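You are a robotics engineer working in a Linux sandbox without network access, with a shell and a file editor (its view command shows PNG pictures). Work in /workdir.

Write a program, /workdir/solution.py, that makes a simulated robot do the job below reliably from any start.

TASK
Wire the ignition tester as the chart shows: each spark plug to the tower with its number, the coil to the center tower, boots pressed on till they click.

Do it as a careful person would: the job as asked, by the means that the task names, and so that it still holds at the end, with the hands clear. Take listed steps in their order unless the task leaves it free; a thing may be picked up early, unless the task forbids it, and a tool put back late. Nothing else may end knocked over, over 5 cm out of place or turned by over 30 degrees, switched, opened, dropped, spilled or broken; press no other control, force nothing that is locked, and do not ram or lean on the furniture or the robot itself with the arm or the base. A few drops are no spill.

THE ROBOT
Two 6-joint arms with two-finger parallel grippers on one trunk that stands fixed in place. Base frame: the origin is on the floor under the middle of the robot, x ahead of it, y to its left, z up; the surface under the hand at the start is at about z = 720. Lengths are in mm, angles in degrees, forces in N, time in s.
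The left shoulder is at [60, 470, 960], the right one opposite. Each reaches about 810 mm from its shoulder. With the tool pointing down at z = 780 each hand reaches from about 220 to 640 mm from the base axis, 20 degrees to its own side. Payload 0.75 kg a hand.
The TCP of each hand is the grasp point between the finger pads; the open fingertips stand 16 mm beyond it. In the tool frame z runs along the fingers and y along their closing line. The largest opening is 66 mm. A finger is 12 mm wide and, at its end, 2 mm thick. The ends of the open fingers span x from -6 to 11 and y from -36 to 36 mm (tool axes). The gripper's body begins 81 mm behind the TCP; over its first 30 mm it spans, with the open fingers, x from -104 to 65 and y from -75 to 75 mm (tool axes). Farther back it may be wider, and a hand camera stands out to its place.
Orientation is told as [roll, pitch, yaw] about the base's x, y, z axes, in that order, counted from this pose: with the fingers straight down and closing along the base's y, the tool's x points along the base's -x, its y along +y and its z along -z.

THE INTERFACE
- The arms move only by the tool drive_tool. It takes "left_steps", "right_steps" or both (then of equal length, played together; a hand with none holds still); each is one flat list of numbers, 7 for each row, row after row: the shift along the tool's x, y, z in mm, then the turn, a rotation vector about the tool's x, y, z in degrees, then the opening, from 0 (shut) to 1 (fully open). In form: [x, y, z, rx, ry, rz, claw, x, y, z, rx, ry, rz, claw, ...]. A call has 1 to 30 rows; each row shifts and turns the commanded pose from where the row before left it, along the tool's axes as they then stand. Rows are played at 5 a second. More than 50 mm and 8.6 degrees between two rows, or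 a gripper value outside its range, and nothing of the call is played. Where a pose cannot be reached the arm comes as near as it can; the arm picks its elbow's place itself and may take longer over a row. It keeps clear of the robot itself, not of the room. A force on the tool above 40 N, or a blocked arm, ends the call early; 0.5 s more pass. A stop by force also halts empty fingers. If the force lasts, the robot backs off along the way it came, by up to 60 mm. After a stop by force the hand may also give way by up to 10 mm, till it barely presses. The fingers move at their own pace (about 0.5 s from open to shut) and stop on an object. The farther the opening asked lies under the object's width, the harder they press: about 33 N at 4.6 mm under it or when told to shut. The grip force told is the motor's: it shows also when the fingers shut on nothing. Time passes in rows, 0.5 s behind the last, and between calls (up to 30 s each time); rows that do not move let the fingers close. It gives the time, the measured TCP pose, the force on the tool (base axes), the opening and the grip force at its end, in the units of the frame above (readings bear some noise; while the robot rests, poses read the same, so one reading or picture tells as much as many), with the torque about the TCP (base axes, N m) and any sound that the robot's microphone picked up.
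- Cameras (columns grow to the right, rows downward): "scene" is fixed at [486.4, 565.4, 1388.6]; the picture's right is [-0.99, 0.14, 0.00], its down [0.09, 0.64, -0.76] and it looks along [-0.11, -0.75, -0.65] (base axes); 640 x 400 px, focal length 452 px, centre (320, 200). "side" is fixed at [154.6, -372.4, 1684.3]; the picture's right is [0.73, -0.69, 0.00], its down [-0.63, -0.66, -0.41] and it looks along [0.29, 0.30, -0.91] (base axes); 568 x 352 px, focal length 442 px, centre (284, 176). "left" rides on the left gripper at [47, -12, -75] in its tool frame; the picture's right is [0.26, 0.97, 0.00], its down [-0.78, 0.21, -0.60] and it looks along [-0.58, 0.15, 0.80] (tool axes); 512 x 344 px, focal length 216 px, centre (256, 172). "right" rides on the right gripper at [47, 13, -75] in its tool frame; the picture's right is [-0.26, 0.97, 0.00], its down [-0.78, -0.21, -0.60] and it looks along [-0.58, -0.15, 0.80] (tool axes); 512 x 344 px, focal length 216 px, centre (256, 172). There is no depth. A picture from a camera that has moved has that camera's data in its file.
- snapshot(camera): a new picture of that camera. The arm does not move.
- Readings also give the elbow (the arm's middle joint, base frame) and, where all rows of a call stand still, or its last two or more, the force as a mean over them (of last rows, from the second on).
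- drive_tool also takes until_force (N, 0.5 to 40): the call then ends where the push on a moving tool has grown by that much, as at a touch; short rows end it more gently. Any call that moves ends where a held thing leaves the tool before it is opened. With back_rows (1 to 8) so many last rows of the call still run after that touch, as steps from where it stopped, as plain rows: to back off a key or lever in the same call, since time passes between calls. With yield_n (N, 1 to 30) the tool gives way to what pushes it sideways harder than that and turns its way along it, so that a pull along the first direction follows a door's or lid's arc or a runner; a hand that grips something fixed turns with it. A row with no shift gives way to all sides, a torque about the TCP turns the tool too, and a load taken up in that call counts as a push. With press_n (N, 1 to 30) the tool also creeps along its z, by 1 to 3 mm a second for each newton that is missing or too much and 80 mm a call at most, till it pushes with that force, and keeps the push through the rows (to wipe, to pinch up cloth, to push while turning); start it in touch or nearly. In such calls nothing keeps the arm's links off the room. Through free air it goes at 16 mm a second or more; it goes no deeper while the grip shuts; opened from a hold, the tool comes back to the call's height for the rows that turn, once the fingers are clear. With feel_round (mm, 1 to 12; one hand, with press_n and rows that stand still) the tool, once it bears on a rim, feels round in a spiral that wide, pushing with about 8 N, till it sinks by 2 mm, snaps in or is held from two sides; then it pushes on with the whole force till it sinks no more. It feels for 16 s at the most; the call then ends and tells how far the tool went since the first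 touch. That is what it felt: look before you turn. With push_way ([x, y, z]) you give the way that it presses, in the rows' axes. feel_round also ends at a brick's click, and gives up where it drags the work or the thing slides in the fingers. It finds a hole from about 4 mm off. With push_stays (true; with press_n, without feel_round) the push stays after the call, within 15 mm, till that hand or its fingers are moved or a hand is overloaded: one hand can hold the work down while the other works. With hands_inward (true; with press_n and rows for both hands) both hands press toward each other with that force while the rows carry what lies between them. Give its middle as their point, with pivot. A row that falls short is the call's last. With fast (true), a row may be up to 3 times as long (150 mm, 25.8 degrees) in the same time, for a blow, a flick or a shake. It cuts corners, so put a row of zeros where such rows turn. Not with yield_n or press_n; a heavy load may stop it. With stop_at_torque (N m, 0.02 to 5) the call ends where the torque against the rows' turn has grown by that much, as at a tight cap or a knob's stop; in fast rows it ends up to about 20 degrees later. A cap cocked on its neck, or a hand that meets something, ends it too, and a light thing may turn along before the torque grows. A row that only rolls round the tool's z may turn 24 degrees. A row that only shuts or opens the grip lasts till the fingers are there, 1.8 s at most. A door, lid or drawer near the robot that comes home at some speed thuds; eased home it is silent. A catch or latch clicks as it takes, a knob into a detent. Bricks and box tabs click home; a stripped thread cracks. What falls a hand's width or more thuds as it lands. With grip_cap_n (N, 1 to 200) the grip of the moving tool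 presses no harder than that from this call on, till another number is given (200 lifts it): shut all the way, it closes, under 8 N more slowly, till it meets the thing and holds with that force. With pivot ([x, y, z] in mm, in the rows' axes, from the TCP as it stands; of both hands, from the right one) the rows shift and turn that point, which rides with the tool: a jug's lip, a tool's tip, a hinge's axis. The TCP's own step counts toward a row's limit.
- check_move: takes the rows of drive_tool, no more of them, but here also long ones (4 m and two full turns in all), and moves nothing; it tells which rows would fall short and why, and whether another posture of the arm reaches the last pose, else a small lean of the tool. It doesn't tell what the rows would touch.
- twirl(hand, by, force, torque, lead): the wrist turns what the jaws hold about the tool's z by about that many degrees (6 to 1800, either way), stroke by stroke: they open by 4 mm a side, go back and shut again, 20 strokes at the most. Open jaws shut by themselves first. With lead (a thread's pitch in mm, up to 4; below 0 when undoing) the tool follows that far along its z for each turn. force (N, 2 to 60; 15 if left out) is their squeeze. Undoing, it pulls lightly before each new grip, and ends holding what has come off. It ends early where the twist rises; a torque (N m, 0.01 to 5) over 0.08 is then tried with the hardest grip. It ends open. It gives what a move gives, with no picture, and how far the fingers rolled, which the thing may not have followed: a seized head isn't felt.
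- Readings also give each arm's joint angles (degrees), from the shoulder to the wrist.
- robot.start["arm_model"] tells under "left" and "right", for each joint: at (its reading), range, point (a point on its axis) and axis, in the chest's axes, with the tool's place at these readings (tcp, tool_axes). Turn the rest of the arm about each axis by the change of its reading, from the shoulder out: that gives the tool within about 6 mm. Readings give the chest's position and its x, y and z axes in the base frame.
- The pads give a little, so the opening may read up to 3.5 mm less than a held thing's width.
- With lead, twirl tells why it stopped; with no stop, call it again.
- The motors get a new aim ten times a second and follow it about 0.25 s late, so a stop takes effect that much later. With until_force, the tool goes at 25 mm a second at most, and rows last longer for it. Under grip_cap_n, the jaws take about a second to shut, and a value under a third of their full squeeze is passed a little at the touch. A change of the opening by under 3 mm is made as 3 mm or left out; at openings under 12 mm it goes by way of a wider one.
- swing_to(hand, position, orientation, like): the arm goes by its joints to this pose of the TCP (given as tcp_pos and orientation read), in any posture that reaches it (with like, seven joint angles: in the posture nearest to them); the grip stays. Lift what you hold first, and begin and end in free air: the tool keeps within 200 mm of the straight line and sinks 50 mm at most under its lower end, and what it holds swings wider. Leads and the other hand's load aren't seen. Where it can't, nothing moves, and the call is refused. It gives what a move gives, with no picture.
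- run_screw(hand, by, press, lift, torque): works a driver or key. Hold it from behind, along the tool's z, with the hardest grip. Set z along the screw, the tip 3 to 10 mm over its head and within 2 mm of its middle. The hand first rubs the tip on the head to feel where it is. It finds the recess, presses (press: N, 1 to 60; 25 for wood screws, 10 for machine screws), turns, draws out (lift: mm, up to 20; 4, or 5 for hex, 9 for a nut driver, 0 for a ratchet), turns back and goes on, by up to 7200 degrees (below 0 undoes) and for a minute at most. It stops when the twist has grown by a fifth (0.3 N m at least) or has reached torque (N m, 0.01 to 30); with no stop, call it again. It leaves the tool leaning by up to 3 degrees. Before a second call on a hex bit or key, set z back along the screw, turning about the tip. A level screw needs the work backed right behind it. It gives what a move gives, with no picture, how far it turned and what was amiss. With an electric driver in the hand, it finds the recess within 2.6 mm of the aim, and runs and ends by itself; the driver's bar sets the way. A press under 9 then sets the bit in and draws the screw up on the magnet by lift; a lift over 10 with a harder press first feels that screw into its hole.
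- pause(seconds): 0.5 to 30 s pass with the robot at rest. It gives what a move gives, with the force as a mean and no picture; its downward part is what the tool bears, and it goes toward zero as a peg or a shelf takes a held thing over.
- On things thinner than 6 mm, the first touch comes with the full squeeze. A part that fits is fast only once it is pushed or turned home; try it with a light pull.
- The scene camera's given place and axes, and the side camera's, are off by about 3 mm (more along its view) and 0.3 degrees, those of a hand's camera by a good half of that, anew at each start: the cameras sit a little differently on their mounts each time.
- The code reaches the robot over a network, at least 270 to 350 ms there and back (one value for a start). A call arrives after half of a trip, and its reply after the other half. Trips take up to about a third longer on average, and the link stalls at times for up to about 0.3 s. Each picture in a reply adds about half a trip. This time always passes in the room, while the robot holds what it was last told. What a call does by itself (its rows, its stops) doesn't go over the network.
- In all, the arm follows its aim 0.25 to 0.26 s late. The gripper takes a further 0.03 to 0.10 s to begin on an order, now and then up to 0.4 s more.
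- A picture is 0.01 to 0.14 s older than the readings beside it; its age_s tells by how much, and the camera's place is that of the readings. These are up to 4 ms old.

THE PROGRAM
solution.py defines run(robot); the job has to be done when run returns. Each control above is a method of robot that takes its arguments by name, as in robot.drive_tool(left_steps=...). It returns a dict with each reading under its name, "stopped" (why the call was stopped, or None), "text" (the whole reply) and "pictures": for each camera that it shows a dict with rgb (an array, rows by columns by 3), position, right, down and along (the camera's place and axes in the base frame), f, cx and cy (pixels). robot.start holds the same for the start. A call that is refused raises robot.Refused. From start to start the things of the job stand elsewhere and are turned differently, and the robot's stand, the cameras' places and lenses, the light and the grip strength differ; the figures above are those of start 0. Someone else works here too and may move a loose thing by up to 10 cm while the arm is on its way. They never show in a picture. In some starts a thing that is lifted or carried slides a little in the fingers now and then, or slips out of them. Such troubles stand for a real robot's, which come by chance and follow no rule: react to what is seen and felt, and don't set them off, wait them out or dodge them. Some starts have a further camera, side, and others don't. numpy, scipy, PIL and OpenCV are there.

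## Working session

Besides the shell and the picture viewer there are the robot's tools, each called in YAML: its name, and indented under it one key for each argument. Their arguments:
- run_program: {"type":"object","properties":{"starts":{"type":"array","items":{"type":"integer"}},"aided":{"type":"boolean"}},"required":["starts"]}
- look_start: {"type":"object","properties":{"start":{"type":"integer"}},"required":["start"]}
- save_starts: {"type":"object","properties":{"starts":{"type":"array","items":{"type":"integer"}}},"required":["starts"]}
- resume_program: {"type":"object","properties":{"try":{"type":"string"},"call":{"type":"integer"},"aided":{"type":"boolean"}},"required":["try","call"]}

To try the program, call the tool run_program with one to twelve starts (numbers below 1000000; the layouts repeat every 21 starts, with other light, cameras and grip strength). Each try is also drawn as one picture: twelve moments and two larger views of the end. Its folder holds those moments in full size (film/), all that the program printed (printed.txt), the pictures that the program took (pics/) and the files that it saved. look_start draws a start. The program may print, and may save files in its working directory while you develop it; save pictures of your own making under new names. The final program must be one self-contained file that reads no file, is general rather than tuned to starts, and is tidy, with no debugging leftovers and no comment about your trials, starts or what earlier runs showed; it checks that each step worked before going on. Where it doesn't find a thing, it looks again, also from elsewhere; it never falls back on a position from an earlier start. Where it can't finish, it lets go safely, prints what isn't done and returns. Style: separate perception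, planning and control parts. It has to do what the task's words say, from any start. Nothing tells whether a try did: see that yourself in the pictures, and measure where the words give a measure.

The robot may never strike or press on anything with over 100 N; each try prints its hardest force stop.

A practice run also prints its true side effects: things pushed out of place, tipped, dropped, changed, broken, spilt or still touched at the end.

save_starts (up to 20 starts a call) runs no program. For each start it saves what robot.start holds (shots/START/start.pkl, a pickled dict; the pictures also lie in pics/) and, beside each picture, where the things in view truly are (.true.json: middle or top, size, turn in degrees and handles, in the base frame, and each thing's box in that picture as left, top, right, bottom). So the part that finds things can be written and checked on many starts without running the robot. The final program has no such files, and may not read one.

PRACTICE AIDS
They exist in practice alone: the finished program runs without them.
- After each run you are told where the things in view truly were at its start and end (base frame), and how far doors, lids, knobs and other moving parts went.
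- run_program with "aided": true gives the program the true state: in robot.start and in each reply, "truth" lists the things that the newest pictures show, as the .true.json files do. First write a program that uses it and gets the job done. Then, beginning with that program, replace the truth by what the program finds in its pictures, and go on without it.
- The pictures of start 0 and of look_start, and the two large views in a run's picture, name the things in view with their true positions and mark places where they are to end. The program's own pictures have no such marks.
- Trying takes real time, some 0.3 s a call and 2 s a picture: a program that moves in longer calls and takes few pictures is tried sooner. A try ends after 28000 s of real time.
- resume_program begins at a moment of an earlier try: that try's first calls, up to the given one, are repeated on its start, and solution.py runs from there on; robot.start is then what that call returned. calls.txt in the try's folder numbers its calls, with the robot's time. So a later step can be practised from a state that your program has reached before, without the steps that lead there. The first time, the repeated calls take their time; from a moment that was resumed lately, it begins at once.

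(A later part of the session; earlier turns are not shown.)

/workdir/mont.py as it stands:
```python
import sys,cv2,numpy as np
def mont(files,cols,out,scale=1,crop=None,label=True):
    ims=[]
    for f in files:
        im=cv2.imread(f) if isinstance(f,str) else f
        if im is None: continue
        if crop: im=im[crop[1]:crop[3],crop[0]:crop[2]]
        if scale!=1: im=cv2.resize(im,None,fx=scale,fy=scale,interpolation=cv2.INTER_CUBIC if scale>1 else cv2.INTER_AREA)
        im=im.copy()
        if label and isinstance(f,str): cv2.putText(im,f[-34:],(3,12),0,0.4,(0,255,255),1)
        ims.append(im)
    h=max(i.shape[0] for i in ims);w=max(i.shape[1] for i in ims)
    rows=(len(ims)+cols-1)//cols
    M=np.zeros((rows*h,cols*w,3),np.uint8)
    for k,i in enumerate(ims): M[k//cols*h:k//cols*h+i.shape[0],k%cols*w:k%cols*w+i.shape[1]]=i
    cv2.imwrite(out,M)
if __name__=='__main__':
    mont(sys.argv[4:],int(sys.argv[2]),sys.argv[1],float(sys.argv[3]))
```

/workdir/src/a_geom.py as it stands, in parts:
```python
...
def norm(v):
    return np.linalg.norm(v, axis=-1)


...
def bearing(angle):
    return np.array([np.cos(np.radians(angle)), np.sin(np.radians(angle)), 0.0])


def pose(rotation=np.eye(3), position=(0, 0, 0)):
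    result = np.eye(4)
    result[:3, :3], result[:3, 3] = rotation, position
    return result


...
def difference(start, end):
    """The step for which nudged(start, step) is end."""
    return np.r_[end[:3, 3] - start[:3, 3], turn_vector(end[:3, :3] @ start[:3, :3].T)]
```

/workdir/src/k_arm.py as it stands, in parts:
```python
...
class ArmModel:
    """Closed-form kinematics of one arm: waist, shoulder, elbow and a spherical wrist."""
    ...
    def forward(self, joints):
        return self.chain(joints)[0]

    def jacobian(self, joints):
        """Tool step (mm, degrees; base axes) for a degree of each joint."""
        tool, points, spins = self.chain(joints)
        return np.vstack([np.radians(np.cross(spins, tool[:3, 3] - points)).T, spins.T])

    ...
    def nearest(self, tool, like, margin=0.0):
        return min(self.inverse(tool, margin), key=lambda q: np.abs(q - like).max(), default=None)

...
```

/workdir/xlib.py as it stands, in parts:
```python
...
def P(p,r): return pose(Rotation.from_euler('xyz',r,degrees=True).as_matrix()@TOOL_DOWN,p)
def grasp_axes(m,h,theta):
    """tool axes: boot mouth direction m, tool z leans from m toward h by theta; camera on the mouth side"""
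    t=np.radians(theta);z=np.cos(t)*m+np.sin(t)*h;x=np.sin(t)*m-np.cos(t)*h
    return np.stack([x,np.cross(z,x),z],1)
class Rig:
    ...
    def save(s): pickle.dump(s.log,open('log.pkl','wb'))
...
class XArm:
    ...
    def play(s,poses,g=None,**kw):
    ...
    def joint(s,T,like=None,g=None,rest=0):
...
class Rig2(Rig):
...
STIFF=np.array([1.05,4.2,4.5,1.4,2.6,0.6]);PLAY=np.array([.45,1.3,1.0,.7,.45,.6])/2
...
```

run_program:
  starts: [3,9,0,14]
  aided: true

```text
start 3: the program ran to its end; ended at 143 s after 91 calls; force stops 1, the hardest at 40 N; side effects: none; picture: runs/010_start3/film.png
truly, at the start (base frame, mm): plug lead middle [324.0, -56.0, 725.0]; lead boot middle [321.0, 168.0, 729.0], turned 1.0 degrees; lead boot middle [325.0, -280.0, 729.0], turned 1.0 degrees; plug lead middle [372.0, -65.0, 725.0]; lead boot middle [366.0, 159.0, 729.0], turned 1.0 degrees; lead boot middle [374.0, -289.0, 729.0], turned 1.0 degrees; plug lead middle [404.0, -119.0, 725.0]; lead boot middle [400.0, 105.0, 729.0], turned 1.0 degrees; lead boot middle [408.0, -343.0, 729.0], turned 1.0 degrees; plug lead middle [442.0, -67.0, 725.0]; lead boot middle [438.0, 157.0, 729.0], turned 1.0 degrees; lead boot middle [448.0, -291.0, 729.0], turned 1.0 degrees; coil lead middle [524.0, 199.0, 816.0]; lead boot middle [515.0, 133.0, 865.0], turned -89.0 degrees; lead boot middle [399.0, 226.0, 729.0], turned -90.0 degrees; green-banded pushrod middle [506.0, -504.0, 809.0], turned -89.0 degrees
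truly, at the end (base frame, mm): plug lead middle [324.0, -56.0, 725.0]; lead boot middle [321.0, 168.0, 729.0], turned 1.0 degrees; lead boot middle [325.0, -280.0, 729.0], turned 1.0 degrees; plug lead middle [372.0, -65.0, 725.0]; lead boot middle [366.0, 159.0, 729.0], turned 1.0 degrees; lead boot middle [374.0, -289.0, 729.0], turned 1.0 degrees; plug lead middle [490.0, -10.0, 866.0]; lead boot middle [426.0, 139.0, 746.0], turned 53.0 degrees; lead boot middle [520.0, -147.0, 811.0], turned -166.0 degrees; plug lead middle [442.0, -67.0, 725.0]; lead boot middle [438.0, 157.0, 729.0], turned 1.0 degrees; lead boot middle [448.0, -291.0, 729.0], turned 1.0 degrees; coil lead middle [524.0, 198.0, 814.0]; lead boot middle [515.0, 133.0, 865.0], turned -89.0 degrees; lead boot middle [417.0, 291.0, 729.0], turned -130.0 degrees; solid lifter middle [369.0, -527.0, 763.0], turned -89.0 degrees
  look hover True q0.54 180 [-0.3 -0.3  0.  -0.1 -0.1 -0.1]
   ! 98.5 ['stopped in row 2 (right hand): the force on the tool passed its limit at 40 N (the readings are from after the stop); the commanded pose is now the measured one']
plug 1 0.8/3 -1.3/4 -3.9/5 -7.3/5 -8.4/8 -10.7/10 -14.3/10 -14.6/16 -15.2/18 -16.1/23 -17.0/28 -17.8/2 [-1.  -0.7  0.2  1.3  1.2 -0.3] [-2.   1.   2.2]
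[([-88.9, 157.6, 26.0], 53.0, 40), ([0.1, -130.0, 91.0], -166.0, 2), ([-0.0, 150.0, 145.0], -89.0, 0)]

start 9: the program ran to its end; ended at 126 s after 80 calls; force stops 1, the hardest at 40 N; side effects: none; picture: runs/010_start9/film.png
truly, at the start (base frame, mm): plug lead middle [357.0, -121.0, 725.0]; lead boot middle [356.0, 103.0, 729.0], turned 0.0 degrees; lead boot middle [355.0, -345.0, 729.0], turned 0.0 degrees; plug lead middle [390.0, -66.0, 725.0]; lead boot middle [389.0, 158.0, 729.0], turned 0.0 degrees; lead boot middle [388.0, -290.0, 729.0], turned 0.0 degrees; plug lead middle [422.0, -121.0, 725.0]; lead boot middle [422.0, 103.0, 729.0], turned 0.0 degrees; lead boot middle [421.0, -345.0, 729.0], turned 0.0 degrees; plug lead middle [439.0, -54.0, 725.0]; lead boot middle [433.0, 170.0, 729.0], turned 2.0 degrees; lead boot middle [448.0, -278.0, 729.0], turned 2.0 degrees; coil lead middle [547.0, 194.0, 816.0]; lead boot middle [537.0, 129.0, 865.0], turned -90.0 degrees; lead boot middle [423.0, 224.0, 729.0], turned -91.0 degrees
truly, at the end (base frame, mm): plug lead middle [508.0, -107.0, 874.0]; lead boot middle [455.0, 41.0, 747.0], turned 49.0 degrees; lead boot middle [537.0, -248.0, 822.0], turned -166.0 degrees; plug lead middle [390.0, -66.0, 725.0]; lead boot middle [390.0, 158.0, 729.0], turned -1.0 degrees; lead boot middle [388.0, -290.0, 729.0], turned 0.0 degrees; plug lead middle [422.0, -121.0, 725.0]; lead boot middle [422.0, 103.0, 729.0], turned 0.0 degrees; lead boot middle [421.0, -345.0, 729.0], turned 0.0 degrees; plug lead middle [439.0, -54.0, 725.0]; lead boot middle [434.0, 170.0, 729.0], turned 1.0 degrees; lead boot middle [448.0, -278.0, 729.0], turned 2.0 degrees; coil lead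 middle [547.0, 194.0, 816.0]; lead boot middle [537.0, 129.0, 865.0], turned -90.0 degrees; lead boot middle [423.0, 224.0, 729.0], turned -91.0 degrees; solid lifter middle [379.0, -528.0, 763.0], turned -90.0 degrees
  look hover True q0.80 136 [-0.1 -0.1  0.2  0.  -0.  -0. ]
   ! 80.0 ['stopped in row 2 (right hand): the force on the tool passed its limit at 40 N (the readings are from after the stop); the commanded pose is now the measured one']
plug 3 -1.4/5 -3.6/6 -3.6/12 -3.8/14 -4.5/16 -6.6/16 -9.5/21 -9.6/26 -9.8/26 -10.1/30 -9.5/2 [-4.9 -0.9  0.2  1.7  1.3 -0.4] [-3.  -0.7  1.6]
[([-82.0, 62.0, 27.0], 49.0, 35), ([0.0, -227.0, 102.0], -166.0, 8), ([0.0, 150.0, 145.0], -90.0, 0)]

start 0: the program ran to its end; ended at 126 s after 80 calls; force stops 1, the hardest at 40 N; side effects: none; picture: runs/010_start0/film.png
truly, at the start (base frame, mm): plug lead middle [402.0, -151.0, 729.0]; lead boot middle [514.0, 40.0, 735.0], turned 138.0 degrees; lead boot middle [337.0, -363.0, 729.0], turned -12.0 degrees; plug lead middle [382.0, -42.0, 725.0]; lead boot middle [338.0, 177.0, 729.0], turned 13.0 degrees; lead boot middle [393.0, -264.0, 729.0], turned -2.0 degrees; plug lead middle [404.0, -178.0, 725.0]; lead boot middle [400.0, 46.0, 729.0], turned 1.0 degrees; lead boot middle [407.0, -402.0, 729.0], turned 0.0 degrees; plug lead middle [456.0, -110.0, 725.0]; lead boot middle [460.0, 114.0, 729.0], turned -1.0 degrees; lead boot middle [455.0, -334.0, 729.0], turned -1.0 degrees; coil lead middle [539.0, 157.0, 816.0]; lead boot middle [528.0, 92.0, 865.0], turned -91.0 degrees; lead boot middle [416.0, 189.0, 729.0], turned -92.0 degrees; green-banded pushrod middle [495.0, -544.0, 809.0], turned -91.0 degrees
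truly, at the end (base frame, mm): plug lead middle [397.0, -137.0, 728.0]; lead boot middle [440.0, 82.0, 730.0], turned -19.0 degrees; lead boot middle [327.0, -349.0, 729.0], turned 160.0 degrees; plug lead middle [382.0, -42.0, 725.0]; lead boot middle [340.0, 178.0, 729.0], turned 13.0 degrees; lead boot middle [396.0, -264.0, 729.0], turned -2.0 degrees; plug lead middle [495.0, -99.0, 864.0]; lead boot middle [428.0, 53.0, 745.0], turned 49.0 degrees; lead boot middle [522.0, -238.0, 813.0], turned -168.0 degrees; plug lead middle [457.0, -110.0, 725.0]; lead boot middle [460.0, 114.0, 729.0], turned 0.0 degrees; lead boot middle [455.0, -334.0, 729.0], turned -1.0 degrees; coil lead middle [539.0, 156.0, 816.0]; lead boot middle [528.0, 92.0, 865.0], turned -91.0 degrees; lead boot middle [415.0, 191.0, 729.0], turned -95.0 degrees; solid lifter middle [358.0, -562.0, 763.0], turned -91.0 degrees
  look hover True q0.73 210 [-0.1 -0.1  0.1 -0.  -0.2 -0.1]
   ! 80.1 ['stopped in row 2 (right hand): the force on the tool passed its limit at 40 N (the readings are from after the stop); the commanded pose is now the measured one']
plug 2 -1.0/4 -2.9/6 -3.4/9 -3.7/13 -3.6/16 -9.3/13 -10.2/21 -13.2/22 -14.2/28 -15.0/30 -15.4/1 [-1.5 -0.7  0.2  0.6  1.3  0. ] [-3.8 -1.6  1.3]
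[([-99.3, 109.3, 25.0], 49.0, 42), ([-0.2, -180.1, 93.0], -168.0, 2), ([0.0, 150.0, 145.0], -91.0, 0)]

start 14: the program ran to its end; ended at 123 s after 80 calls; force stops 0; side effects: none; picture: runs/010_start14/film.png
truly, at the start (base frame, mm): plug lead middle [342.0, -62.0, 725.0]; lead boot middle [348.0, 162.0, 729.0], turned -2.0 degrees; lead boot middle [333.0, -286.0, 729.0], turned -2.0 degrees; plug lead middle [356.0, -143.0, 725.0]; lead boot middle [368.0, 81.0, 729.0], turned -3.0 degrees; lead boot middle [341.0, -366.0, 729.0], turned -3.0 degrees; plug lead middle [399.0, -202.0, 725.0]; lead boot middle [413.0, 22.0, 729.0], turned -4.0 degrees; lead boot middle [384.0, -425.0, 729.0], turned -4.0 degrees; plug lead middle [440.0, -139.0, 725.0]; lead boot middle [460.0, 84.0, 729.0], turned -5.0 degrees; lead boot middle [422.0, -363.0, 729.0], turned -5.0 degrees; coil lead middle [555.0, 112.0, 816.0]; lead boot middle [539.0, 48.0, 865.0], turned -95.0 degrees; lead boot middle [434.0, 152.0, 729.0], turned -96.0 degrees; green-banded pushrod middle [466.0, -584.0, 809.0], turned -95.0 degrees
truly, at the end (base frame, mm): plug lead middle [342.0, -62.0, 725.0]; lead boot middle [348.0, 162.0, 729.0], turned -2.0 degrees; lead boot middle [333.0, -286.0, 729.0], turned -2.0 degrees; plug lead middle [355.0, -142.0, 725.0]; lead boot middle [367.0, 81.0, 729.0], turned -4.0 degrees; lead boot middle [341.0, -366.0, 729.0], turned -3.0 degrees; plug lead middle [519.0, -104.0, 845.0]; lead boot middle [383.0, -54.0, 740.0], turned -160.0 degrees; lead boot middle [560.0, -73.0, 860.0], turned -171.0 degrees; plug lead middle [440.0, -139.0, 725.0]; lead boot middle [460.0, 84.0, 729.0], turned -5.0 degrees; lead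 boot middle [422.0, -363.0, 729.0], turned -5.0 degrees; coil lead middle [555.0, 112.0, 816.0]; lead boot middle [539.0, 48.0, 865.0], turned -95.0 degrees; lead boot middle [434.0, 152.0, 729.0], turned -96.0 degrees; solid lifter middle [327.0, -593.0, 763.0], turned -95.0 degrees
  look hover True q0.53 114 [-0.1  0.   0.1  0.   0.  -0. ]
   ! 79.8 ['heard: snap']
tower 3 -3.7/4 -6.9/4 -8.1/6 -8.6/7 -11.7/8 -14.6/10 -15.8/12 -15.8/16 -17.0/18 -18.2/22 -21.2/24 [ 0.3 -0.5  0.2  0.9  1.5 -0.8] [-0.6  2.2 23.7]
[([-146.5, 34.8, 20.0], -160.0, 62), ([31.5, 31.3, 140.0], -171.0, 2), ([0.0, 150.0, 145.0], -95.0, 0)]
```

```bash
cd /workdir && export OMP_NUM_THREADS=1 OPENBLAS_NUM_THREADS=1 && cat > t11.py <<'EOF'
from xlib import *
m=ArmModel(pickle.load(open('shots/3/start.pkl','rb')),'right')
for r in sys.argv[1:]:
  log=pickle.load(open(f'runs/{r}/log.pkl','rb'));print(r);prev=None;n=0
  for e in log:
    if e['cam'] is None and e['tag']=='press':
        st=e['st']
        if st['right_grip_width']>20: break
        q=np.array(st['right_joint angles'])[m.REAL_JOINTS];T=P(st['right_tcp_pos'],st['right_orientation'])
        qm=m.nearest(T,q);qc=m.nearest(e['aim'],qm);J=m.jacobian(q)
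        F=np.array(st.get('right_mean force',st['right_force']));M=np.array(st['right_wrist_torque'])
        tau=np.degrees(J[:3].T@F)/1000+J[3:].T@M
        b=min([b for b in st['truth'] if b['name']=='lead boot'],key=lambda b:norm(np.array(b['centre'])-T[:3,3]))
        if prev is None: print('q',q,'descent',np.linalg.solve(J,[0,0,-10,0,0,0]).round(1),'tau/10N',np.degrees(J[:3].T@[0,0,10])/1000)
        elif n>1: print(T[:3,3],'dq',(qm-prev).round(1),'lag',(qc-qm).round(1),'tau',tau.round(1),'F',F.round(0),[int(v) for v in b['centre']],b['tilt'])
        prev=qm;n+=1
EOF
python t11.py 010_start3 010_start9 010_start14
```

```text
010_start3
q [ 49.6  37.7  94.5 103.1 -44.8 -64.8] descent [ 0.   1.3 -0.  -1.2  0.3  1.7] tau/10N [ 0.   -5.36 -3.06 -1.02 -0.71 -0.  ]
[ 512.7 -148.9  838.5] dq [-0.   0.1  0.  -0.7  0.2  0.8] lag [ 0.4  0.4  0.2 -0.2 -0.2  0.6] tau [-0.4 -1.3 -0.2 -0.1 -0.7  0. ] F [-1. -1.  3.] [521, -146, 832] 2
[ 511.1 -148.4  835.4] dq [ 0.2  0.3  0.1  0.  -0.   0.1] lag [ 0.3  0.4 -0.1  0.1 -0.4  0.2] tau [-1.3 -0.5  2.1  0.4 -1.2 -0.1] F [-6. -8.  3.] [519, -146, 829] 3
[ 511.4 -149.3  833.4] dq [-0.1  0.3  0.1 -0.4 -0.   0.1] lag [ 0.   0.5 -0.3 -0.2 -0.4  0.5] tau [-1.  -1.2  1.5  0.5 -1.3  0. ] F [-6. -6.  4.] [520, -147, 827] 2
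[ 512.1 -149.4  830.7] dq [-0.   0.5 -0.2 -0.2 -0.   0.2] lag [ 0.1  0.4 -0.1 -0.6 -0.   0.9] tau [-1.8 -0.8  2.8  0.8 -1.9  0. ] F [ -8. -10.   5.] [521, -147, 825] 2
[ 512.6 -149.6  827.2] dq [-0.   0.5 -0.3 -0.  -0.1  0.2] lag [ 0.1  0.2  0.1 -0.9  0.1  1.2] tau [-0.6 -1.1  2.   0.5 -1.3 -0.1] F [-8. -7.  5.] [521, -147, 821] 2
[ 512.8 -149.5  826.2] dq [ 0.   0.2 -0.1 -0.  -0.  -0.1] lag [ 0.1  0.5 -0.  -1.2  0.2  1.7] tau [-1.8 -1.6  3.4  1.  -2.3 -0. ] F [-12. -12.   8.] [521, -147, 820] 2
[ 512.6 -149.3  823.9] dq [ 0.1  0.4  0.  -0.6 -0.1  0.4] lag [-0.   0.7  0.1 -0.5  0.5  1.5] tau [-1.  -3.2  1.5  0.5 -2.4  0. ] F [-10.  -8.  10.] [521, -147, 818] 2
[ 512.7 -149.3  820.6] dq [-0.   0.4 -0.1 -0.2  0.1  0.2] lag [ 0.   0.8  0.1 -0.8  0.4  1.7] tau [-0.6 -3.2  1.9  0.6 -2.4 -0. ] F [-12.  -9.  10.] [521, -147, 814] 2
[ 512.9 -149.2  820.2] dq [ 0.   0.1 -0.1 -0.3 -0.2  0.1] lag [-0.   1.1 -0.1 -0.9  0.7  1.9] tau [ 0.2 -5.9  1.6  0.6 -2.7 -0.1] F [-16. -11.  16.] [521, -147, 814] 2
[ 512.6 -149.2  819.5] dq [ 0.1  0.1  0.  -0.2 -0.1  0.2] lag [-0.1  1.5  0.1 -0.5  0.9  1.9] tau [ 0.8 -7.4 -0.   0.  -2.5 -0.1] F [-14.  -8.  18.] [521, -147, 814] 2
[ 512.8 -149.1  818.3] dq [ 0.1  0.3  0.  -0.6 -0.1  0.7] lag [-0.2  1.8  0.2  0.1  1.1  1.4] tau [ 0.8 -9.7 -0.9 -0.3 -3.2 -0.2] F [-16.  -9.  23.] [521, -147, 813] 2
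[ 512.6 -149.   817.6] dq [ 0.1  0.1  0.  -0.4 -0.1  0.4] lag [-0.2  2.3  0.4  0.2  1.4  1.5] tau [ -0.3 -11.4  -0.3  -0.1  -4.2  -0.1] F [-19. -14.  28.] [521, -147, 812] 2
[ 512.4 -149.2  816.6] dq [ 0.1  0.2  0.  -0.4 -0.3  0.6] lag [-0.3  2.6  0.5  0.4  1.8  1.3] tau [ 1.4 -1.2 -0.5 -0.3  0.3 -0.1] F [-2.  1.  2.] [521, -147, 811] 2
[ 512.2 -149.3  816.8] dq [ 0.1  0.   0.  -0.  -0.2  0.1] lag [-0.1 -1.8 -1.1 -1.  -0.3 -0.1] tau [-0.6  7.6  6.3  1.9  0.4 -0.2] F [ -6.  -6. -12.] [521, -147, 811] 2
010_start9
q [ 40.4  30.2 108.4  86.9 -38.5 -52.5] descent [-0.   1.4  0.  -1.8 -0.1  2.3] tau/10N [ 0.   -5.09 -3.07 -0.82 -0.99 -0.  ]
[ 525.7 -237.5  844.1] dq [-0.2  0.2  0.8 -0.7  0.   0.6] lag [-0.2  0.7  0.1 -0.4 -0.2  0.2] tau [ 0.2 -2.2 -2.1 -0.5 -0.5  0. ] F [2. 2. 4.] [537, -253, 831] 0
[ 525.8 -236.7  840.4] dq [ 0.1  0.6 -0.2 -0.3 -0.2  0.6] lag [-0.   0.5 -0.5 -0.6 -0.1  0.2] tau [-1.4 -1.3  1.9  0.7 -0.9  0.1] F [-7. -7.  5.] [537, -252, 827] 0
[ 526.3 -236.1  838.2] dq [ 0.   0.4 -0.1 -0.5 -0.1  0.5] lag [-0.1  0.6 -0.5 -0.9 -0.1  0.5] tau [-1.2 -1.6  2.2  0.7 -1.   0.1] F [-9. -7.  6.] [537, -251, 825] 0
[ 527.  -235.3  838.2] dq [ 0.1  0.3 -0.3 -0.  -0.4 -0.2] lag [-0.2  0.9 -0.5 -1.3  0.2  1.2] tau [-0.7 -3.6  3.1  0.9 -1.7 -0.1] F [-16. -10.  12.] [537, -251, 825] 1
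[ 527.2 -234.8  838. ] dq [ 0.   0.1 -0.  -0.3  0.   0.1] lag [-0.2  1.2 -0.3 -0.9  0.3  1.3] tau [-0.5 -5.1  1.   0.4 -1.9 -0. ] F [-12.  -7.  14.] [538, -250, 825] 1
[ 528.2 -234.6  837.3] dq [-0.   0.2 -0.2 -0.2 -0.  -0.2] lag [-0.2  1.5  0.  -0.6  0.4  1.6] tau [-0.4 -6.3  0.3  0.2 -2.2 -0.1] F [-13.  -7.  16.] [539, -250, 825] 4
[ 530.4 -234.8  835.5] dq [-0.2  0.5 -0.2 -1.1  0.   0.5] lag [0.  1.6 0.3 0.2 0.4 1.2] tau [-1.1 -6.5 -0.3 -0.2 -2.3 -0.3] F [-10.  -8.  16.] [542, -251, 823] 12
[ 530.2 -234.7  832.3] dq [ 0.1  0.5 -0.1 -0.4 -0.1  0.7] lag [-0.   1.8 -0.  -0.4  0.4  1.3] tau [ 0.7 -8.3 -0.1  0.1 -2.3 -0.1] F [-16.  -7.  21.] [541, -251, 820] 12
[ 530.3 -234.6  832.1] dq [ 0.1  0.1 -0.1 -0.1 -0.3  0.2] lag [-0.1  2.2 -0.2 -0.7  0.5  1.7] tau [-0.7 -9.4  1.7  0.7 -3.5 -0.1] F [-23. -13.  26.] [541, -251, 820] 12
[ 530.2 -234.6  832. ] dq [ 0.1  0.1 -0.1  0.4 -0.2 -0. ] lag [-0.2  2.6  0.1 -1.   0.8  1.8] tau [ -0.9 -10.    0.8   0.2  -3.8  -0.2] F [-21. -12.  26.] [541, -251, 820] 12
[ 530.5 -234.4  831.8] dq [ 0.1  0.2  0.  -0.6 -0.4  0.6] lag [-0.3  2.9  0.3 -0.3  1.2  1.4] tau [  0.1 -12.1  -0.6  -0.2  -4.   -0.2] F [-22. -10.  30.] [542, -251, 820] 13
[ 530.3 -234.5  832.2] dq [-0.  -0.1  0.1 -0.   0.  -0.2] lag [-0.3  3.5  0.3 -0.5  1.3  2. ] tau [ 0.5 -0.4  0.6  0.  -0.  -0.1] F [-3. -1.  2.] [542, -251, 820] 13
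[ 530.4 -234.5  833.1] dq [ 0.1 -0.  -0.   0.  -0.3 -0.1] lag [-0.1 -2.  -1.3 -1.  -0.5  0. ] tau [1.5 7.2 5.  1.5 2.2 0.1] F [ -4.   1. -13.] [542, -251, 821] 13
010_start14
q [ 51.7  49.4  58.7 -53.9  60.6  91. ] descent [-0.   0.8  0.5 -0.6 -0.7  1.2] tau/10N [ 0.   -6.13 -3.46 -1.34 -0.01 -0.  ]
[551.4 -77.9 882.5] dq [-0.1  0.3  0.1 -0.1  0.3  0.1] lag [-0.2 -0.3  0.9 -0.1 -0.2  0.3] tau [ 1.1 -2.1 -1.8 -0.4 -0.6  0. ] F [1. 4. 3.] [560, -73, 880] 1
[551.5 -78.1 879.3] dq [-0.   0.3  0.  -0.2 -0.1  0.3] lag [-0.2 -0.2  1.  -0.4 -0.7  0.6] tau [-0.5 -2.1 -0.1 -0.1  1.2  0.1] F [-4. -4.  4.] [560, -74, 877] 1
[551.9 -77.7 876. ] dq [-0.   0.3  0.1 -0.2 -0.4  0.6] lag [-0.2 -0.1  1.  -0.3 -0.5  0.3] tau [ 0.3 -2.2 -1.4 -0.3 -0.   0.1] F [0. 2. 4.] [560, -73, 874] 1
[552.  -77.5 874.7] dq [ 0.1  0.2 -0.  -0.3 -0.  -0.1] lag [-0.3  0.   1.1 -0.2 -0.8  0.8] tau [ 0.3 -3.2 -0.7 -0.4  1.2 -0.1] F [-5. -3.  6.] [560, -73, 873] 1
[552.1 -77.4 874.6] dq [-0.   0.  -0.1  0.   0.  -0. ] lag [-0.3  0.1  1.2 -0.5 -0.9  1. ] tau [ 0.4 -3.6 -0.8 -0.3  1.3  0. ] F [-6. -3.  7.] [560, -73, 872] 1
[552.2 -77.5 871.4] dq [-0.   0.   0.6 -0.5 -0.7  0.4] lag [-0.2  0.6  0.8  0.3 -0.2  0.7] tau [ 0.4 -4.9 -2.3 -0.9  0.4 -0.1] F [-2. -1.  8.] [560, -73, 869] 1
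[551.9 -77.7 868.2] dq [ 0.1  0.2  0.3 -0.5 -0.3  0.7] lag [-0.3  0.6  1.   0.4 -0.5  0.5] tau [ 0.9 -5.9 -3.5 -1.1  0.1 -0. ] F [-0.  2. 10.] [560, -73, 866] 1
[552.  -77.4 867. ] dq [ 0.1  0.1  0.4 -0.8 -0.3  0.5] lag [-0.4  0.8  0.9  0.7 -0.4  0.6] tau [ 2.5 -7.7 -5.3 -1.6 -0.9 -0. ] F [ 2.  7. 12.] [560, -73, 865] 2
[552.  -77.3 866.6] dq [ 0.   0.1  0.1 -0.3 -0.   0. ] lag [-0.4  1.3  1.5  0.7 -0.7  1.1] tau [ 1.6 -9.6 -5.3 -1.8  0.2 -0.1] F [-2.  2. 16.] [560, -73, 865] 2
[551.7 -77.7 865.6] dq [ 0.1  0.1  0.2 -0.4  0.   0.7] lag [-0.5  1.7  1.5  1.2 -0.8  0.4] tau [  1.2 -10.6  -5.7  -2.2   0.5  -0. ] F [-2.  1. 18.] [560, -73, 864] 2
[551.8 -77.7 864.4] dq [ 0.   0.1  0.1 -0.3 -0.1  0.1] lag [-0.5  2.2  1.9  1.3 -0.8  0.9] tau [  0.5 -12.7  -5.5  -2.3   1.6  -0.1] F [-7. -5. 22.] [560, -73, 863] 2
[551.8 -77.9 861.1] dq [ 0.   0.4 -0.  -0.3 -0.   0.6] lag [-0.6  2.5  2.2  1.5 -0.8  0.5] tau [  1.  -14.5  -8.2  -3.    0.2   0. ] F [-1.  2. 24.] [560, -73, 860] 2
[551.9 -77.7 861.2] dq [ 0.   0.1 -0.4  0.2  0.2 -0.4] lag [-0.5  0.4  1.  -0.1 -1.   0.8] tau [-1.7 -3.7  1.9  0.   3.7 -0.1] F [-15. -16.  10.] [560, -73, 860] 2
```

```bash
cd /workdir && export OMP_NUM_THREADS=1 OPENBLAS_NUM_THREADS=1 && cat > t12.py <<'EOF'
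from xlib import *
import glob
m=ArmModel(pickle.load(open('shots/3/start.pkl','rb')),'right')
D=[]
for r in sorted(glob.glob('runs/00[789]_*')+glob.glob('runs/010_*')):
  if r.endswith(('start24','start45')): continue
  log=pickle.load(open(f'{r}/log.pkl','rb'));prev=None
  for e in log:
    if e['cam'] is None and e['h']=='right':
        st=e['st'];q=np.array(st['right_joint angles'])[m.REAL_JOINTS];T=P(st['right_tcp_pos'],st['right_orientation'])
        qm=m.nearest(T,q);qc=m.nearest(e['aim'],qm);J=m.jacobian(q)
        cur=(qm,qc-qm,np.r_[st['right_force'],st['right_wrist_torque']],np.r_[np.degrees(J[:3])/1000,J[3:]])
        if prev is not None and abs(prev[0]-qm).max()<8 and not st['stopped'] and not ps: D.append((cur[1]-prev[1],cur[2]-prev[2],cur[3]))
        prev=cur;ps=st['stopped']
dl=np.array([d[0] for d in D]);dw=np.array([d[1] for d in D]);J=np.array([d[2] for d in D]);print(len(D),dw.std(0))
def pred(x):
    K=np.exp(x[:6]);L=np.exp(np.r_[0,x[6:11]]);tau=-dl*K
    A=np.einsum('nij,j,nkj->nik',J,L,J)+np.diag([0,0,0,1,1,1])*np.exp(x[11])
    w=np.linalg.solve(A,np.einsum('nij,j,nj->ni',J,L,tau)[...,None])[...,0]
    return w
def res(x): return ((pred(x)-dw)[:,:3]).ravel()
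r=least_squares(res,np.r_[np.log(STIFF),np.zeros(5),3],loss='soft_l1');print('K',np.exp(r.x[:6]),'L',np.exp(r.x[6:]),(pred(r.x)-dw).std(0))
# torque = residual of the wrist
K=np.exp(r.x[:6]);tau=-dl*K;resid=tau-np.einsum('nij,ni->nj',J[:,:3],dw[:,:3])
print(np.linalg.lstsq(np.einsum('nij,ni->nj',J[:,3:],dw[:,3:])[:,3:],resid[:,3:],rcond=None)[0])
for j in range(6):
    t=np.einsum('nij,ni->nj',J,dw)[:,j];print(j,np.polyfit(-dl[:,j],t,1).round(2),np.corrcoef(dl[:,j],t)[0,1].round(2))
EOF
python t12.py
```

```text
203 [6.03 5.13 6.38 0.17 0.22 0.19]
K [0.23 3.18 9.25 0.34 3.36 0.13] L [    0.32     0.19 13128.4      0.54    17.86     0.93] [2.38 2.57 1.97 0.26 0.58 0.51]
[[-0.8  -3.41 -0.26]
 [ 0.27  1.78 -0.  ]
 [ 2.32  3.88  0.31]]
0 [-0.29  0.02] 0.05
1 [ 2.84 -0.23] -0.86
2 [ 4.93 -0.04] -0.89
3 [ 0.65 -0.03] -0.5
4 [ 2.69 -0.05] -0.54
5 [0.02 0.  ] -0.1
```

```bash
cd /workdir && export OMP_NUM_THREADS=1 OPENBLAS_NUM_THREADS=1 && cat > t13.py <<'EOF'
from xlib import *
m=ArmModel(pickle.load(open('shots/3/start.pkl','rb')),'right')
for r,tag in(('007_start3','jiggle'),('008_start3','press'),('009_start3','press')):
    X=[];Y=[]
    for e in pickle.load(open(f'runs/{r}/log.pkl','rb')):
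        if e['cam'] is None and e['tag']==tag:
            st=e['st']
            if st['stopped'] or (tag=='press' and st['right_grip_width']>20): break
            q=np.array(st['right_joint angles'])[m.REAL_JOINTS];T=P(st['right_tcp_pos'],st['right_orientation'])
            qm=m.nearest(T,q);qc=m.nearest(e['aim'],qm);J=m.jacobian(q)
            X.append(np.r_[qc-qm,1]);Y.append(np.r_[st['right_force'],st['right_wrist_torque']])
    X=np.array(X);Y=np.array(Y);A=np.linalg.lstsq(X,Y,rcond=None)[0];print(r,len(X),q);print(A.T.round(2),'res',(X@A-Y).std(0))
    Jm=np.r_[np.degrees(J[:3])/1000,J[3:]];print('tau per lag\n',(Jm.T@A.T).round(2))
    print('J^-T\n',np.linalg.inv(Jm.T).round(1)) if tag=='jiggle' else 0
EOF
python t13.py
```

```text
007_start3 24 [ 52.5  26.  119.4 -90.3  46.9 134.1]
[[ 0.32 -2.93  6.7   3.19  4.31 -1.16 -2.48]
 [-1.66 -3.96  8.88  3.91  4.22 -1.4  -3.06]
 [ 1.25  8.15  0.28 -1.75 -2.07 -0.15  0.61]
 [-0.    0.01 -0.06 -0.26  0.47 -0.18  0.04]
 [-0.05  0.01 -0.11 -0.29  0.57 -0.17  0.07]
 [-0.14  0.01 -0.02  0.03  0.31 -0.09  0.06]] res [1.   1.32 1.02 0.06 0.09 0.12]
tau per lag
 [[-0.85 -0.74  1.64  0.7   0.81 -0.33 -0.47]
 [-0.44 -2.97 -1.43  0.21  0.18  0.32  0.2 ]
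 [ 0.06 -0.26 -4.08 -1.35 -1.65  0.73  1.27]
 [ 0.12 -0.09 -1.41 -0.7  -0.38  0.17  0.42]
 [ 0.53  1.38 -0.78 -0.3  -1.41  0.38  0.28]
 [ 0.09  0.   -0.02 -0.19  0.13 -0.07 -0.01]]
J^-T
 [[-2.2  1.2 -2.5 -0.6 -1.3 -1.8]
 [ 1.7  1.6 -3.2  3.   1.  -2.3]
 [-0.  -2.8  0.   2.6 -0.  -3.8]
 [-0.2 -0.2  0.4 -0.7 -0.6  1.2]
 [-0.2 -0.3 -0.3  1.4 -0.8 -1.7]
 [-0.2 -0.3  0.6 -1.3 -0.7  0.4]]
008_start3 20 [ 33.2  28.7 118.   76.8 -33.5 -46.1]
[[ 3.86 -4.01 12.36  0.36 -5.8  -2.76 -6.42]
 [-2.36 -1.49  4.96  2.06 -5.14 -1.43 -3.05]
 [ 0.57  9.17 -3.98 -2.1   4.99 -0.99  3.88]
 [ 0.26  0.1   0.03 -0.35 -0.08 -0.23 -0.01]
 [ 0.32  0.11 -0.14 -0.3   0.05  0.09 -0.14]
 [ 0.17 -0.11  0.1  -0.23  0.14 -0.09  0.09]] res [1.58 0.89 1.55 0.09 0.16 0.1 ]
tau per lag
 [[-1.56 -0.11  0.26  0.64 -1.21 -0.28 -0.21]
 [-0.42 -3.71 -0.1   0.73 -1.19  1.11 -0.95]
 [-0.76 -0.93 -3.94 -0.02  1.59  1.64  1.47]
 [-0.03 -0.01 -0.98 -0.1   0.28  0.32  0.26]
 [-0.23 -0.93  0.39  0.01 -0.91 -0.05 -0.53]
 [ 0.05  0.13 -0.01 -0.08 -0.16 -0.13 -0.05]]
009_start3 18 [ 33.4  30.4 118.   72.8 -35.2 -42. ]
[[-0.12 -3.97 13.53 -1.62 -3.22 -5.14 -5.1 ]
 [-7.37 -1.55  5.63  0.13 -4.14 -1.27 -3.48]
 [ 2.61  9.64 -5.53  1.4   2.15  2.35  3.81]
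 [ 0.66  0.12 -0.08 -0.13 -0.05 -0.21  0.14]
 [ 0.65  0.22 -0.71  0.07 -0.19  0.09  0.34]
 [-0.05  0.04 -0.06  0.08 -0.03  0.02  0.  ]] res [1.39 0.74 0.94 0.07 0.06 0.09]
tau per lag
 [[-3.4  -0.    0.22  0.41 -1.37  0.31 -0.72]
 [-0.44 -3.85 -0.06 -0.35 -0.41 -0.19 -0.69]
 [ 1.04 -0.94 -4.47  0.23  1.16  1.43  1.5 ]
 [ 0.96 -0.11 -1.12 -0.1   0.35  0.2   0.52]
 [-0.59 -0.9  -0.04 -0.02 -0.79 -0.14 -0.29]
 [ 0.45  0.04  0.08 -0.16  0.   -0.18  0.06]]
```

```bash
cd /workdir && cp solution.py exp10.py
cat > solution.py <<'EOF'
import sys; sys.path.insert(0,'/workdir')
from xlib import *
def run(robot):
    rig=Rig2(robot);R,L=rig.arm['right'],rig.arm['left'];Tt=rig.Tt
    L.joint(P([300,350,1000],[0,0,0]))
    R.joint(Tt@pose(grasp_axes(-EZ,bearing(-10),52),[-40,-180,170]),rest=2)
    q0=R.m.nearest(R.aim,R.q);rig.tag='ramp';S=np.array([.1,.2,.15,.25,.15,.3])
    for k in list(range(1,9))+list(range(7,-7,-1))+list(range(-5,6)):
        R.play([R.m.forward(q0+S*k)]*(1 if rig.st['t']>0 else 2))
    rig.tag='creep'
    for k in range(3): R.play([R.aim]*5)
    rig.tag='cycle';rng=np.random.default_rng(0);B=np.array([.6,-1.8,1.3,1.5,1.,-2])
    for k in range(10):
        q=q0+rng.uniform(-1,1,6)*.2
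        R.play([R.m.forward(q-B*f) for f in (.5,1,.6,.25,0)])
    rig.save()
EOF
```

```text
(no output)
```

run_program:
  starts: [3,14]
  aided: true

```text
start 3: the program ran to its end; ended at 64 s after 48 calls; force stops 0; side effects: none; picture: runs/011_start3/film.png
truly, at the start (base frame, mm): plug lead middle [324.0, -56.0, 725.0]; lead boot middle [321.0, 168.0, 729.0], turned 1.0 degrees; lead boot middle [325.0, -280.0, 729.0], turned 1.0 degrees; plug lead middle [372.0, -65.0, 725.0]; lead boot middle [366.0, 159.0, 729.0], turned 1.0 degrees; lead boot middle [374.0, -289.0, 729.0], turned 1.0 degrees; plug lead middle [404.0, -119.0, 725.0]; lead boot middle [400.0, 105.0, 729.0], turned 1.0 degrees; lead boot middle [408.0, -343.0, 729.0], turned 1.0 degrees; plug lead middle [442.0, -67.0, 725.0]; lead boot middle [438.0, 157.0, 729.0], turned 1.0 degrees; lead boot middle [448.0, -291.0, 729.0], turned 1.0 degrees; coil lead middle [524.0, 199.0, 816.0]; lead boot middle [515.0, 133.0, 865.0], turned -89.0 degrees; lead boot middle [399.0, 226.0, 729.0], turned -90.0 degrees; green-banded pushrod middle [506.0, -504.0, 809.0], turned -89.0 degrees
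truly, at the end (base frame, mm): plug lead middle [324.0, -56.0, 725.0]; lead boot middle [321.0, 168.0, 729.0], turned 1.0 degrees; lead boot middle [325.0, -280.0, 729.0], turned 1.0 degrees; plug lead middle [372.0, -65.0, 725.0]; lead boot middle [366.0, 159.0, 729.0], turned 1.0 degrees; lead boot middle [374.0, -289.0, 729.0], turned 1.0 degrees; plug lead middle [404.0, -119.0, 725.0]; lead boot middle [400.0, 105.0, 729.0], turned 1.0 degrees; lead boot middle [408.0, -343.0, 729.0], turned 1.0 degrees; plug lead middle [442.0, -67.0, 725.0]; lead boot middle [438.0, 157.0, 729.0], turned 1.0 degrees; lead boot middle [448.0, -291.0, 729.0], turned 1.0 degrees; coil lead middle [524.0, 199.0, 816.0]; lead boot middle [515.0, 133.0, 865.0], turned -89.0 degrees; lead boot middle [399.0, 226.0, 729.0], turned -90.0 degrees; thumb screw middle [452.0, 552.0, 844.0], turned -89.0 degrees

start 14: the program ran to its end; ended at 67 s after 48 calls; force stops 0; side effects: none; picture: runs/011_start14/film.png
truly, at the start (base frame, mm): plug lead middle [342.0, -62.0, 725.0]; lead boot middle [348.0, 162.0, 729.0], turned -2.0 degrees; lead boot middle [333.0, -286.0, 729.0], turned -2.0 degrees; plug lead middle [356.0, -143.0, 725.0]; lead boot middle [368.0, 81.0, 729.0], turned -3.0 degrees; lead boot middle [341.0, -366.0, 729.0], turned -3.0 degrees; plug lead middle [399.0, -202.0, 725.0]; lead boot middle [413.0, 22.0, 729.0], turned -4.0 degrees; lead boot middle [384.0, -425.0, 729.0], turned -4.0 degrees; plug lead middle [440.0, -139.0, 725.0]; lead boot middle [460.0, 84.0, 729.0], turned -5.0 degrees; lead boot middle [422.0, -363.0, 729.0], turned -5.0 degrees; coil lead middle [555.0, 112.0, 816.0]; lead boot middle [539.0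, 48.0, 865.0], turned -95.0 degrees; lead boot middle [434.0, 152.0, 729.0], turned -96.0 degrees; green-banded pushrod middle [466.0, -584.0, 809.0], turned -95.0 degrees
truly, at the end (base frame, mm): plug lead middle [342.0, -62.0, 725.0]; lead boot middle [348.0, 162.0, 729.0], turned -2.0 degrees; lead boot middle [333.0, -286.0, 729.0], turned -2.0 degrees; plug lead middle [356.0, -143.0, 725.0]; lead boot middle [368.0, 81.0, 729.0], turned -3.0 degrees; lead boot middle [341.0, -366.0, 729.0], turned -3.0 degrees; plug lead middle [399.0, -202.0, 725.0]; lead boot middle [413.0, 22.0, 729.0], turned -4.0 degrees; lead boot middle [384.0, -425.0, 729.0], turned -4.0 degrees; plug lead middle [440.0, -139.0, 725.0]; lead boot middle [460.0, 84.0, 729.0], turned -5.0 degrees; lead boot middle [422.0, -363.0, 729.0], turned -5.0 degrees; coil lead middle [555.0, 112.0, 816.0]; lead boot middle [539.0, 48.0, 865.0], turned -95.0 degrees; lead boot middle [434.0, 152.0, 729.0], turned -96.0 degrees; thumb screw middle [519.0, 471.0, 844.0], turned -95.0 degrees
```

```bash
cd /workdir && export OMP_NUM_THREADS=1 OPENBLAS_NUM_THREADS=1 && cat > t14.py <<'EOF'
from xlib import *
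m=ArmModel(pickle.load(open('shots/3/start.pkl','rb')),'right')
A=[]
for r in('011_start3','011_start14'):
    rows=[];prev=None
    for e in pickle.load(open(f'runs/{r}/log.pkl','rb')):
        if e['cam'] is None and e['h']=='right':
            st=e['st'];q=np.array(st['right_joint angles'])[m.REAL_JOINTS];T=P(st['right_tcp_pos'],st['right_orientation'])
            d=difference(m.forward(q),T);J=m.jacobian(q);w=np.array([1/.4]*3+[1/.06]*3)
            qm=q+np.linalg.solve((J*w[:,None]).T@(J*w[:,None])+np.eye(6)/.05**2,(J*w[:,None]).T@(d*w));qc=m.nearest(e['aim'],qm)
            if prev is not None: rows.append(' '.join('%5.2f'%v for v in qc-qm)+' | '+' '.join('%3d'%(v*100) for v in qm-prev))
            prev=qm
    A.append(rows)
for a,b in zip(*A): print(a,' || ',b)
EOF
python t14.py
```

```text
 0.31  0.53  0.31 -0.06  0.16  0.37 |   0   2  41 -18 -11  49  ||  -0.02  0.23  0.68 -0.48 -0.20  0.42 |  18  30   1 -18  10  61
 0.14  0.43  0.45 -0.02  0.21  0.46 |  27  29   0  21  10  20  ||   0.07  0.43  0.55 -0.42 -0.04  0.64 |   0   0  28  18  -1   8
 0.14  0.43  0.60 -0.29  0.03  0.76 |   9  20   0  51  32   0  ||   0.10  0.34  0.60 -0.59 -0.19  0.80 |   6  29   9  42  29  13
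 0.24  0.42  0.65 -0.31  0.20  0.66 |   0  20   9  27  -1  39  ||   0.09  0.43  0.53 -0.24 -0.05  0.41 |  11  10  22  -9   1  69
 0.21  0.35  0.53  0.02  0.18  0.24 |  12  26  27  -7  17  71  ||   0.13  0.41  0.49 -0.19 -0.01  0.42 |   6  21  18  20  10  29
 0.24  0.44  0.66 -0.02  0.21  0.35 |   6  11   1  29  11  19  ||   0.21  0.24  0.44 -0.24 -0.04  0.33 |   1  37  20  29  18  38
 0.20  0.25  0.61 -0.07  0.10  0.37 |  13  38  19  29  26  28  ||   0.22  0.34  0.30  0.21  0.08  0.01 |   8   9  28 -19   3  61
 0.14  0.31  0.63 -0.33 -0.10  0.36 |  16  14  13  51  34  30  ||   0.07  0.35  0.43 -0.30 -0.05  0.45 |  25  18   2  76  27 -13
 0.04  0.10  0.48 -0.65 -0.28  0.59 |   0   0   0   7   3 -52  ||  -0.01  0.14  0.29 -0.58 -0.21  0.41 |  -1   1   0   2   1 -26
-0.06 -0.08  0.34 -0.51 -0.39  0.28 |   0  -1   0 -39  -3   0  ||  -0.12 -0.07  0.13 -0.54 -0.14  0.13 |   0   0   0 -29 -22  -1
-0.16 -0.28  0.19 -0.57 -0.44  0.26 |   0   0   0 -18 -10 -27  ||  -0.10 -0.28 -0.02 -0.08 -0.11 -0.26 | -11   1   0 -70 -17   9
-0.11 -0.50  0.03 -0.28 -0.19 -0.10 | -15   1   0 -54 -39   5  ||  -0.19 -0.48 -0.18 -0.03 -0.16  0.04 |  -1   0   1 -30 -10 -60
-0.18 -0.70 -0.12 -0.27 -0.34 -0.02 |  -2   0   0 -25   0 -37  ||  -0.21 -0.67 -0.22 -0.46 -0.31  0.14 |  -7  -1 -11  18   0 -39
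-0.00 -0.89  0.03 -0.52 -0.17  0.38 | -27  -1 -29   0 -32 -70  ||  -0.12 -0.85 -0.26 -0.33 -0.35  0.22 | -18  -1 -10 -38 -10 -38
-0.07 -1.08 -0.11 -0.27 -0.24  0.07 |  -3   0   0 -50  -8   1  ||  -0.08 -0.78 -0.33 -0.47 -0.02  0.14 | -14 -27  -8 -11 -47 -21
-0.16 -1.28 -0.16 -0.25 -0.40  0.05 |  -1   0 -10 -27   1 -28  ||  -0.11 -0.78 -0.17 -0.71 -0.17  0.64 |  -7 -20 -31  -1   0 -80
-0.19 -1.18 -0.19 -0.45 -0.34 -0.02 |  -6 -30 -12  -4 -21 -23  ||  -0.19 -0.96 -0.01 -0.78 -0.23  0.83 |  -1  -1 -31 -17  -8 -48
-0.18 -1.18 -0.07 -0.58 -0.31  0.39 | -10 -19 -27 -11 -17 -70  ||  -0.09 -0.86 -0.16 -0.63 -0.18  0.62 | -20 -29   0 -39 -19  -9
-0.08 -1.24 -0.09 -0.55 -0.17  0.46 | -19 -14 -12 -28 -29 -37  ||  -0.03 -0.81 -0.22 -0.67  0.10  0.44 | -15 -25  -8 -21 -42 -12
-0.19 -1.17 -0.14  0.10 -0.18 -0.23 |   0 -27 -10 -90 -13  39  ||  -0.11 -0.89 -0.17  0.38 -0.04 -0.36 |  -2 -12 -19 -129  -1  50
-0.27 -1.25 -0.16 -0.34 -0.31 -0.03 |  -1 -11 -12  18  -2 -49  ||  -0.11 -1.00 -0.04 -0.70 -0.19  0.52 |  -9  -8 -28  82   0 -118
-0.15 -1.25 -0.23 -0.59 -0.32  0.28 | -22 -19  -8   0 -14 -60  ||  -0.10 -0.96 -0.07 -0.94 -0.25  0.82 | -11 -23 -11  -1  -8 -59
-0.08 -1.05  0.02 -0.14 -0.01  0.29 |   3   0 -10 -20 -15  29  ||  -0.02 -0.76  0.09 -0.16 -0.00  0.14 |   1   0   0 -52 -10  98
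 0.04 -0.84  0.18  0.09  0.00  0.06 |  -2   0   0   1  13  52  ||   0.10 -0.57  0.23 -0.51  0.14  0.45 |  -1   1   0  60   0  -1
 0.14 -0.66  0.33  0.41  0.07 -0.05 |   0   1   0  -6   8  41  ||   0.21 -0.33  0.33 -0.09  0.30  0.20 |  -1  -4   4 -17  -1  54
 0.20 -0.46  0.47 -0.03  0.14  0.16 |   3   0   0  68   8   8  ||   0.30 -0.14  0.37 -0.51  0.23  0.52 |   1   0  10  67  22  -2
 0.14 -0.27  0.49  0.12  0.26  0.05 |  16   0  12  10   2  40  ||   0.32  0.05  0.39 -0.01  0.38  0.10 |   8   1  13 -24   0  72
 0.21 -0.05  0.58 -0.10  0.11  0.37 |   2  -1   5  46  29  -2  ||   0.24  0.24  0.53  0.14  0.03  0.10 |  17   0   0   9  50  29
 0.22  0.14  0.49  0.34  0.26 -0.04 |   9   0  24 -18   0  70  ||   0.32  0.43  0.49  0.23  0.19  0.33 |   2   0  18  16  -1   7
 0.20  0.35  0.59  0.09  0.24  0.57 |  12   0   5  49  17 -30  ||   0.30  0.30  0.50  0.25  0.04  0.23 |  11  33  13  23  29  39
 0.22  0.44  0.61 -0.05  0.26  0.38 |   7  11  12  38  12  49  ||   0.29  0.46  0.44 -0.07  0.08  0.20 |  11   3  21  56  11  33
 0.21  0.36  0.66 -0.21  0.09  0.55 |  11  28   9  41  32  12  ||   0.21  0.54  0.35  0.07  0.24  0.41 |  17  11  23  11   0   9
 0.30  0.34  0.71 -0.26  0.07  0.46 |   0  21  10  29  17  39  ||   0.22  0.42  0.49 -0.28  0.11  0.72 |   9  32   0  59  28  -1
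 0.31  0.34  0.70 -0.28  0.08  0.46 |   0   0   1   2  -1   0  ||   0.22  0.42  0.49 -0.28  0.10  0.72 |   0   0   0   0   0   0
 0.31  0.33  0.70 -0.28  0.08  0.46 |   0   0   0   0   0   0  ||   0.22  0.42  0.49 -0.28  0.10  0.72 |   0   0   0   0   0   0
 0.31  0.33  0.70 -0.28  0.08  0.46 |   0   0   0   0   0   0  ||   0.22  0.42  0.49 -0.28  0.10  0.72 |   0   0   0   0   0   0
 0.34 -1.15  0.68 -0.19  0.16  0.14 | -47  39 -91 -152 -69 -101  ||   0.16 -0.98  0.34 -0.02 -0.03 -0.01 | -39  31 -78 -170 -48 -60
 0.26 -1.07  0.48 -0.05  0.43  0.05 |   6  10  40  22 -27 -27  ||   0.22 -0.99  0.43  0.25  0.16 -0.16 |  -7  19  10   9 -18 -21
 0.15 -1.13  0.37  0.37  0.08 -0.41 |  21 -21  18 -72  36  68  ||   0.16 -0.97  0.52 -0.18  0.08 -0.16 |  16 -29  -1  12   9  21
 0.14 -1.29  0.77 -0.27 -0.01  0.22 | -21  31 -68  62   2 -59  ||   0.24 -1.01  0.34  0.22  0.21 -0.51 | -29  18  -9 -41 -20  38
 0.19 -1.23  0.64  0.19  0.16 -0.46 |   7  -7  51 -11 -16  68  ||   0.26 -0.92  0.56 -0.23  0.30  0.18 |  10 -10  16  79  -9 -68
 0.21 -1.20  0.52  0.15  0.13 -0.22 |   0  -3 -22  -7  -3 -38  ||   0.31 -0.92  0.50 -0.04  0.24  0.15 |  -2   0 -28 -29   0 -10
 0.11 -1.29  0.63  0.06 -0.06 -0.38 |   1  29  20  -4  20  17  ||   0.27 -0.80  0.72 -0.58  0.19  0.66 |  -4   8   9  39   7 -50
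 0.04 -1.15  0.80 -0.33 -0.09  0.04 |  10 -36 -38  60 -10 -30  ||   0.33 -0.72  0.50 -0.39  0.14  0.46 |  -1 -30   0   2  -9  31
 0.16 -1.33  0.77 -0.24  0.07  0.18 | -31  38  17 -35   9 -36  ||   0.41 -0.74  0.35 -0.02  0.19  0.06 | -27  21  30 -62  21  17
 0.18 -1.21  0.54  0.20  0.39 -0.41 |   7 -39  10 -21 -58  59  ||   0.36 -0.91  0.71 -0.33  0.32  0.34 |  14  -9 -49  52 -38 -28
```

```bash
cd /workdir && export OMP_NUM_THREADS=1 OPENBLAS_NUM_THREADS=1
python - <<'EOF'
from xlib import *
from mont import mont
log=pickle.load(open('runs/010_start0/log.pkl','rb'))
es=[e for e in log if e['tag']=='s1' and e['cam']];print([(e['cam'],e.get('ok')) for e in es])
mont([cv2.resize(e['pic']['rgb'][:,:,::-1],(500,336),interpolation=cv2.INTER_AREA) for e in es],4,'v/m.png')
EOF
```

```text
[('right', np.True_), ('right', np.True_), ('right', np.True_), ('right', np.True_), ('right', np.True_), ('right', np.True_), ('right', np.True_), ('left', np.True_), ('left', np.True_), ('left', np.True_), ('scene', None), ('side', None)]
```

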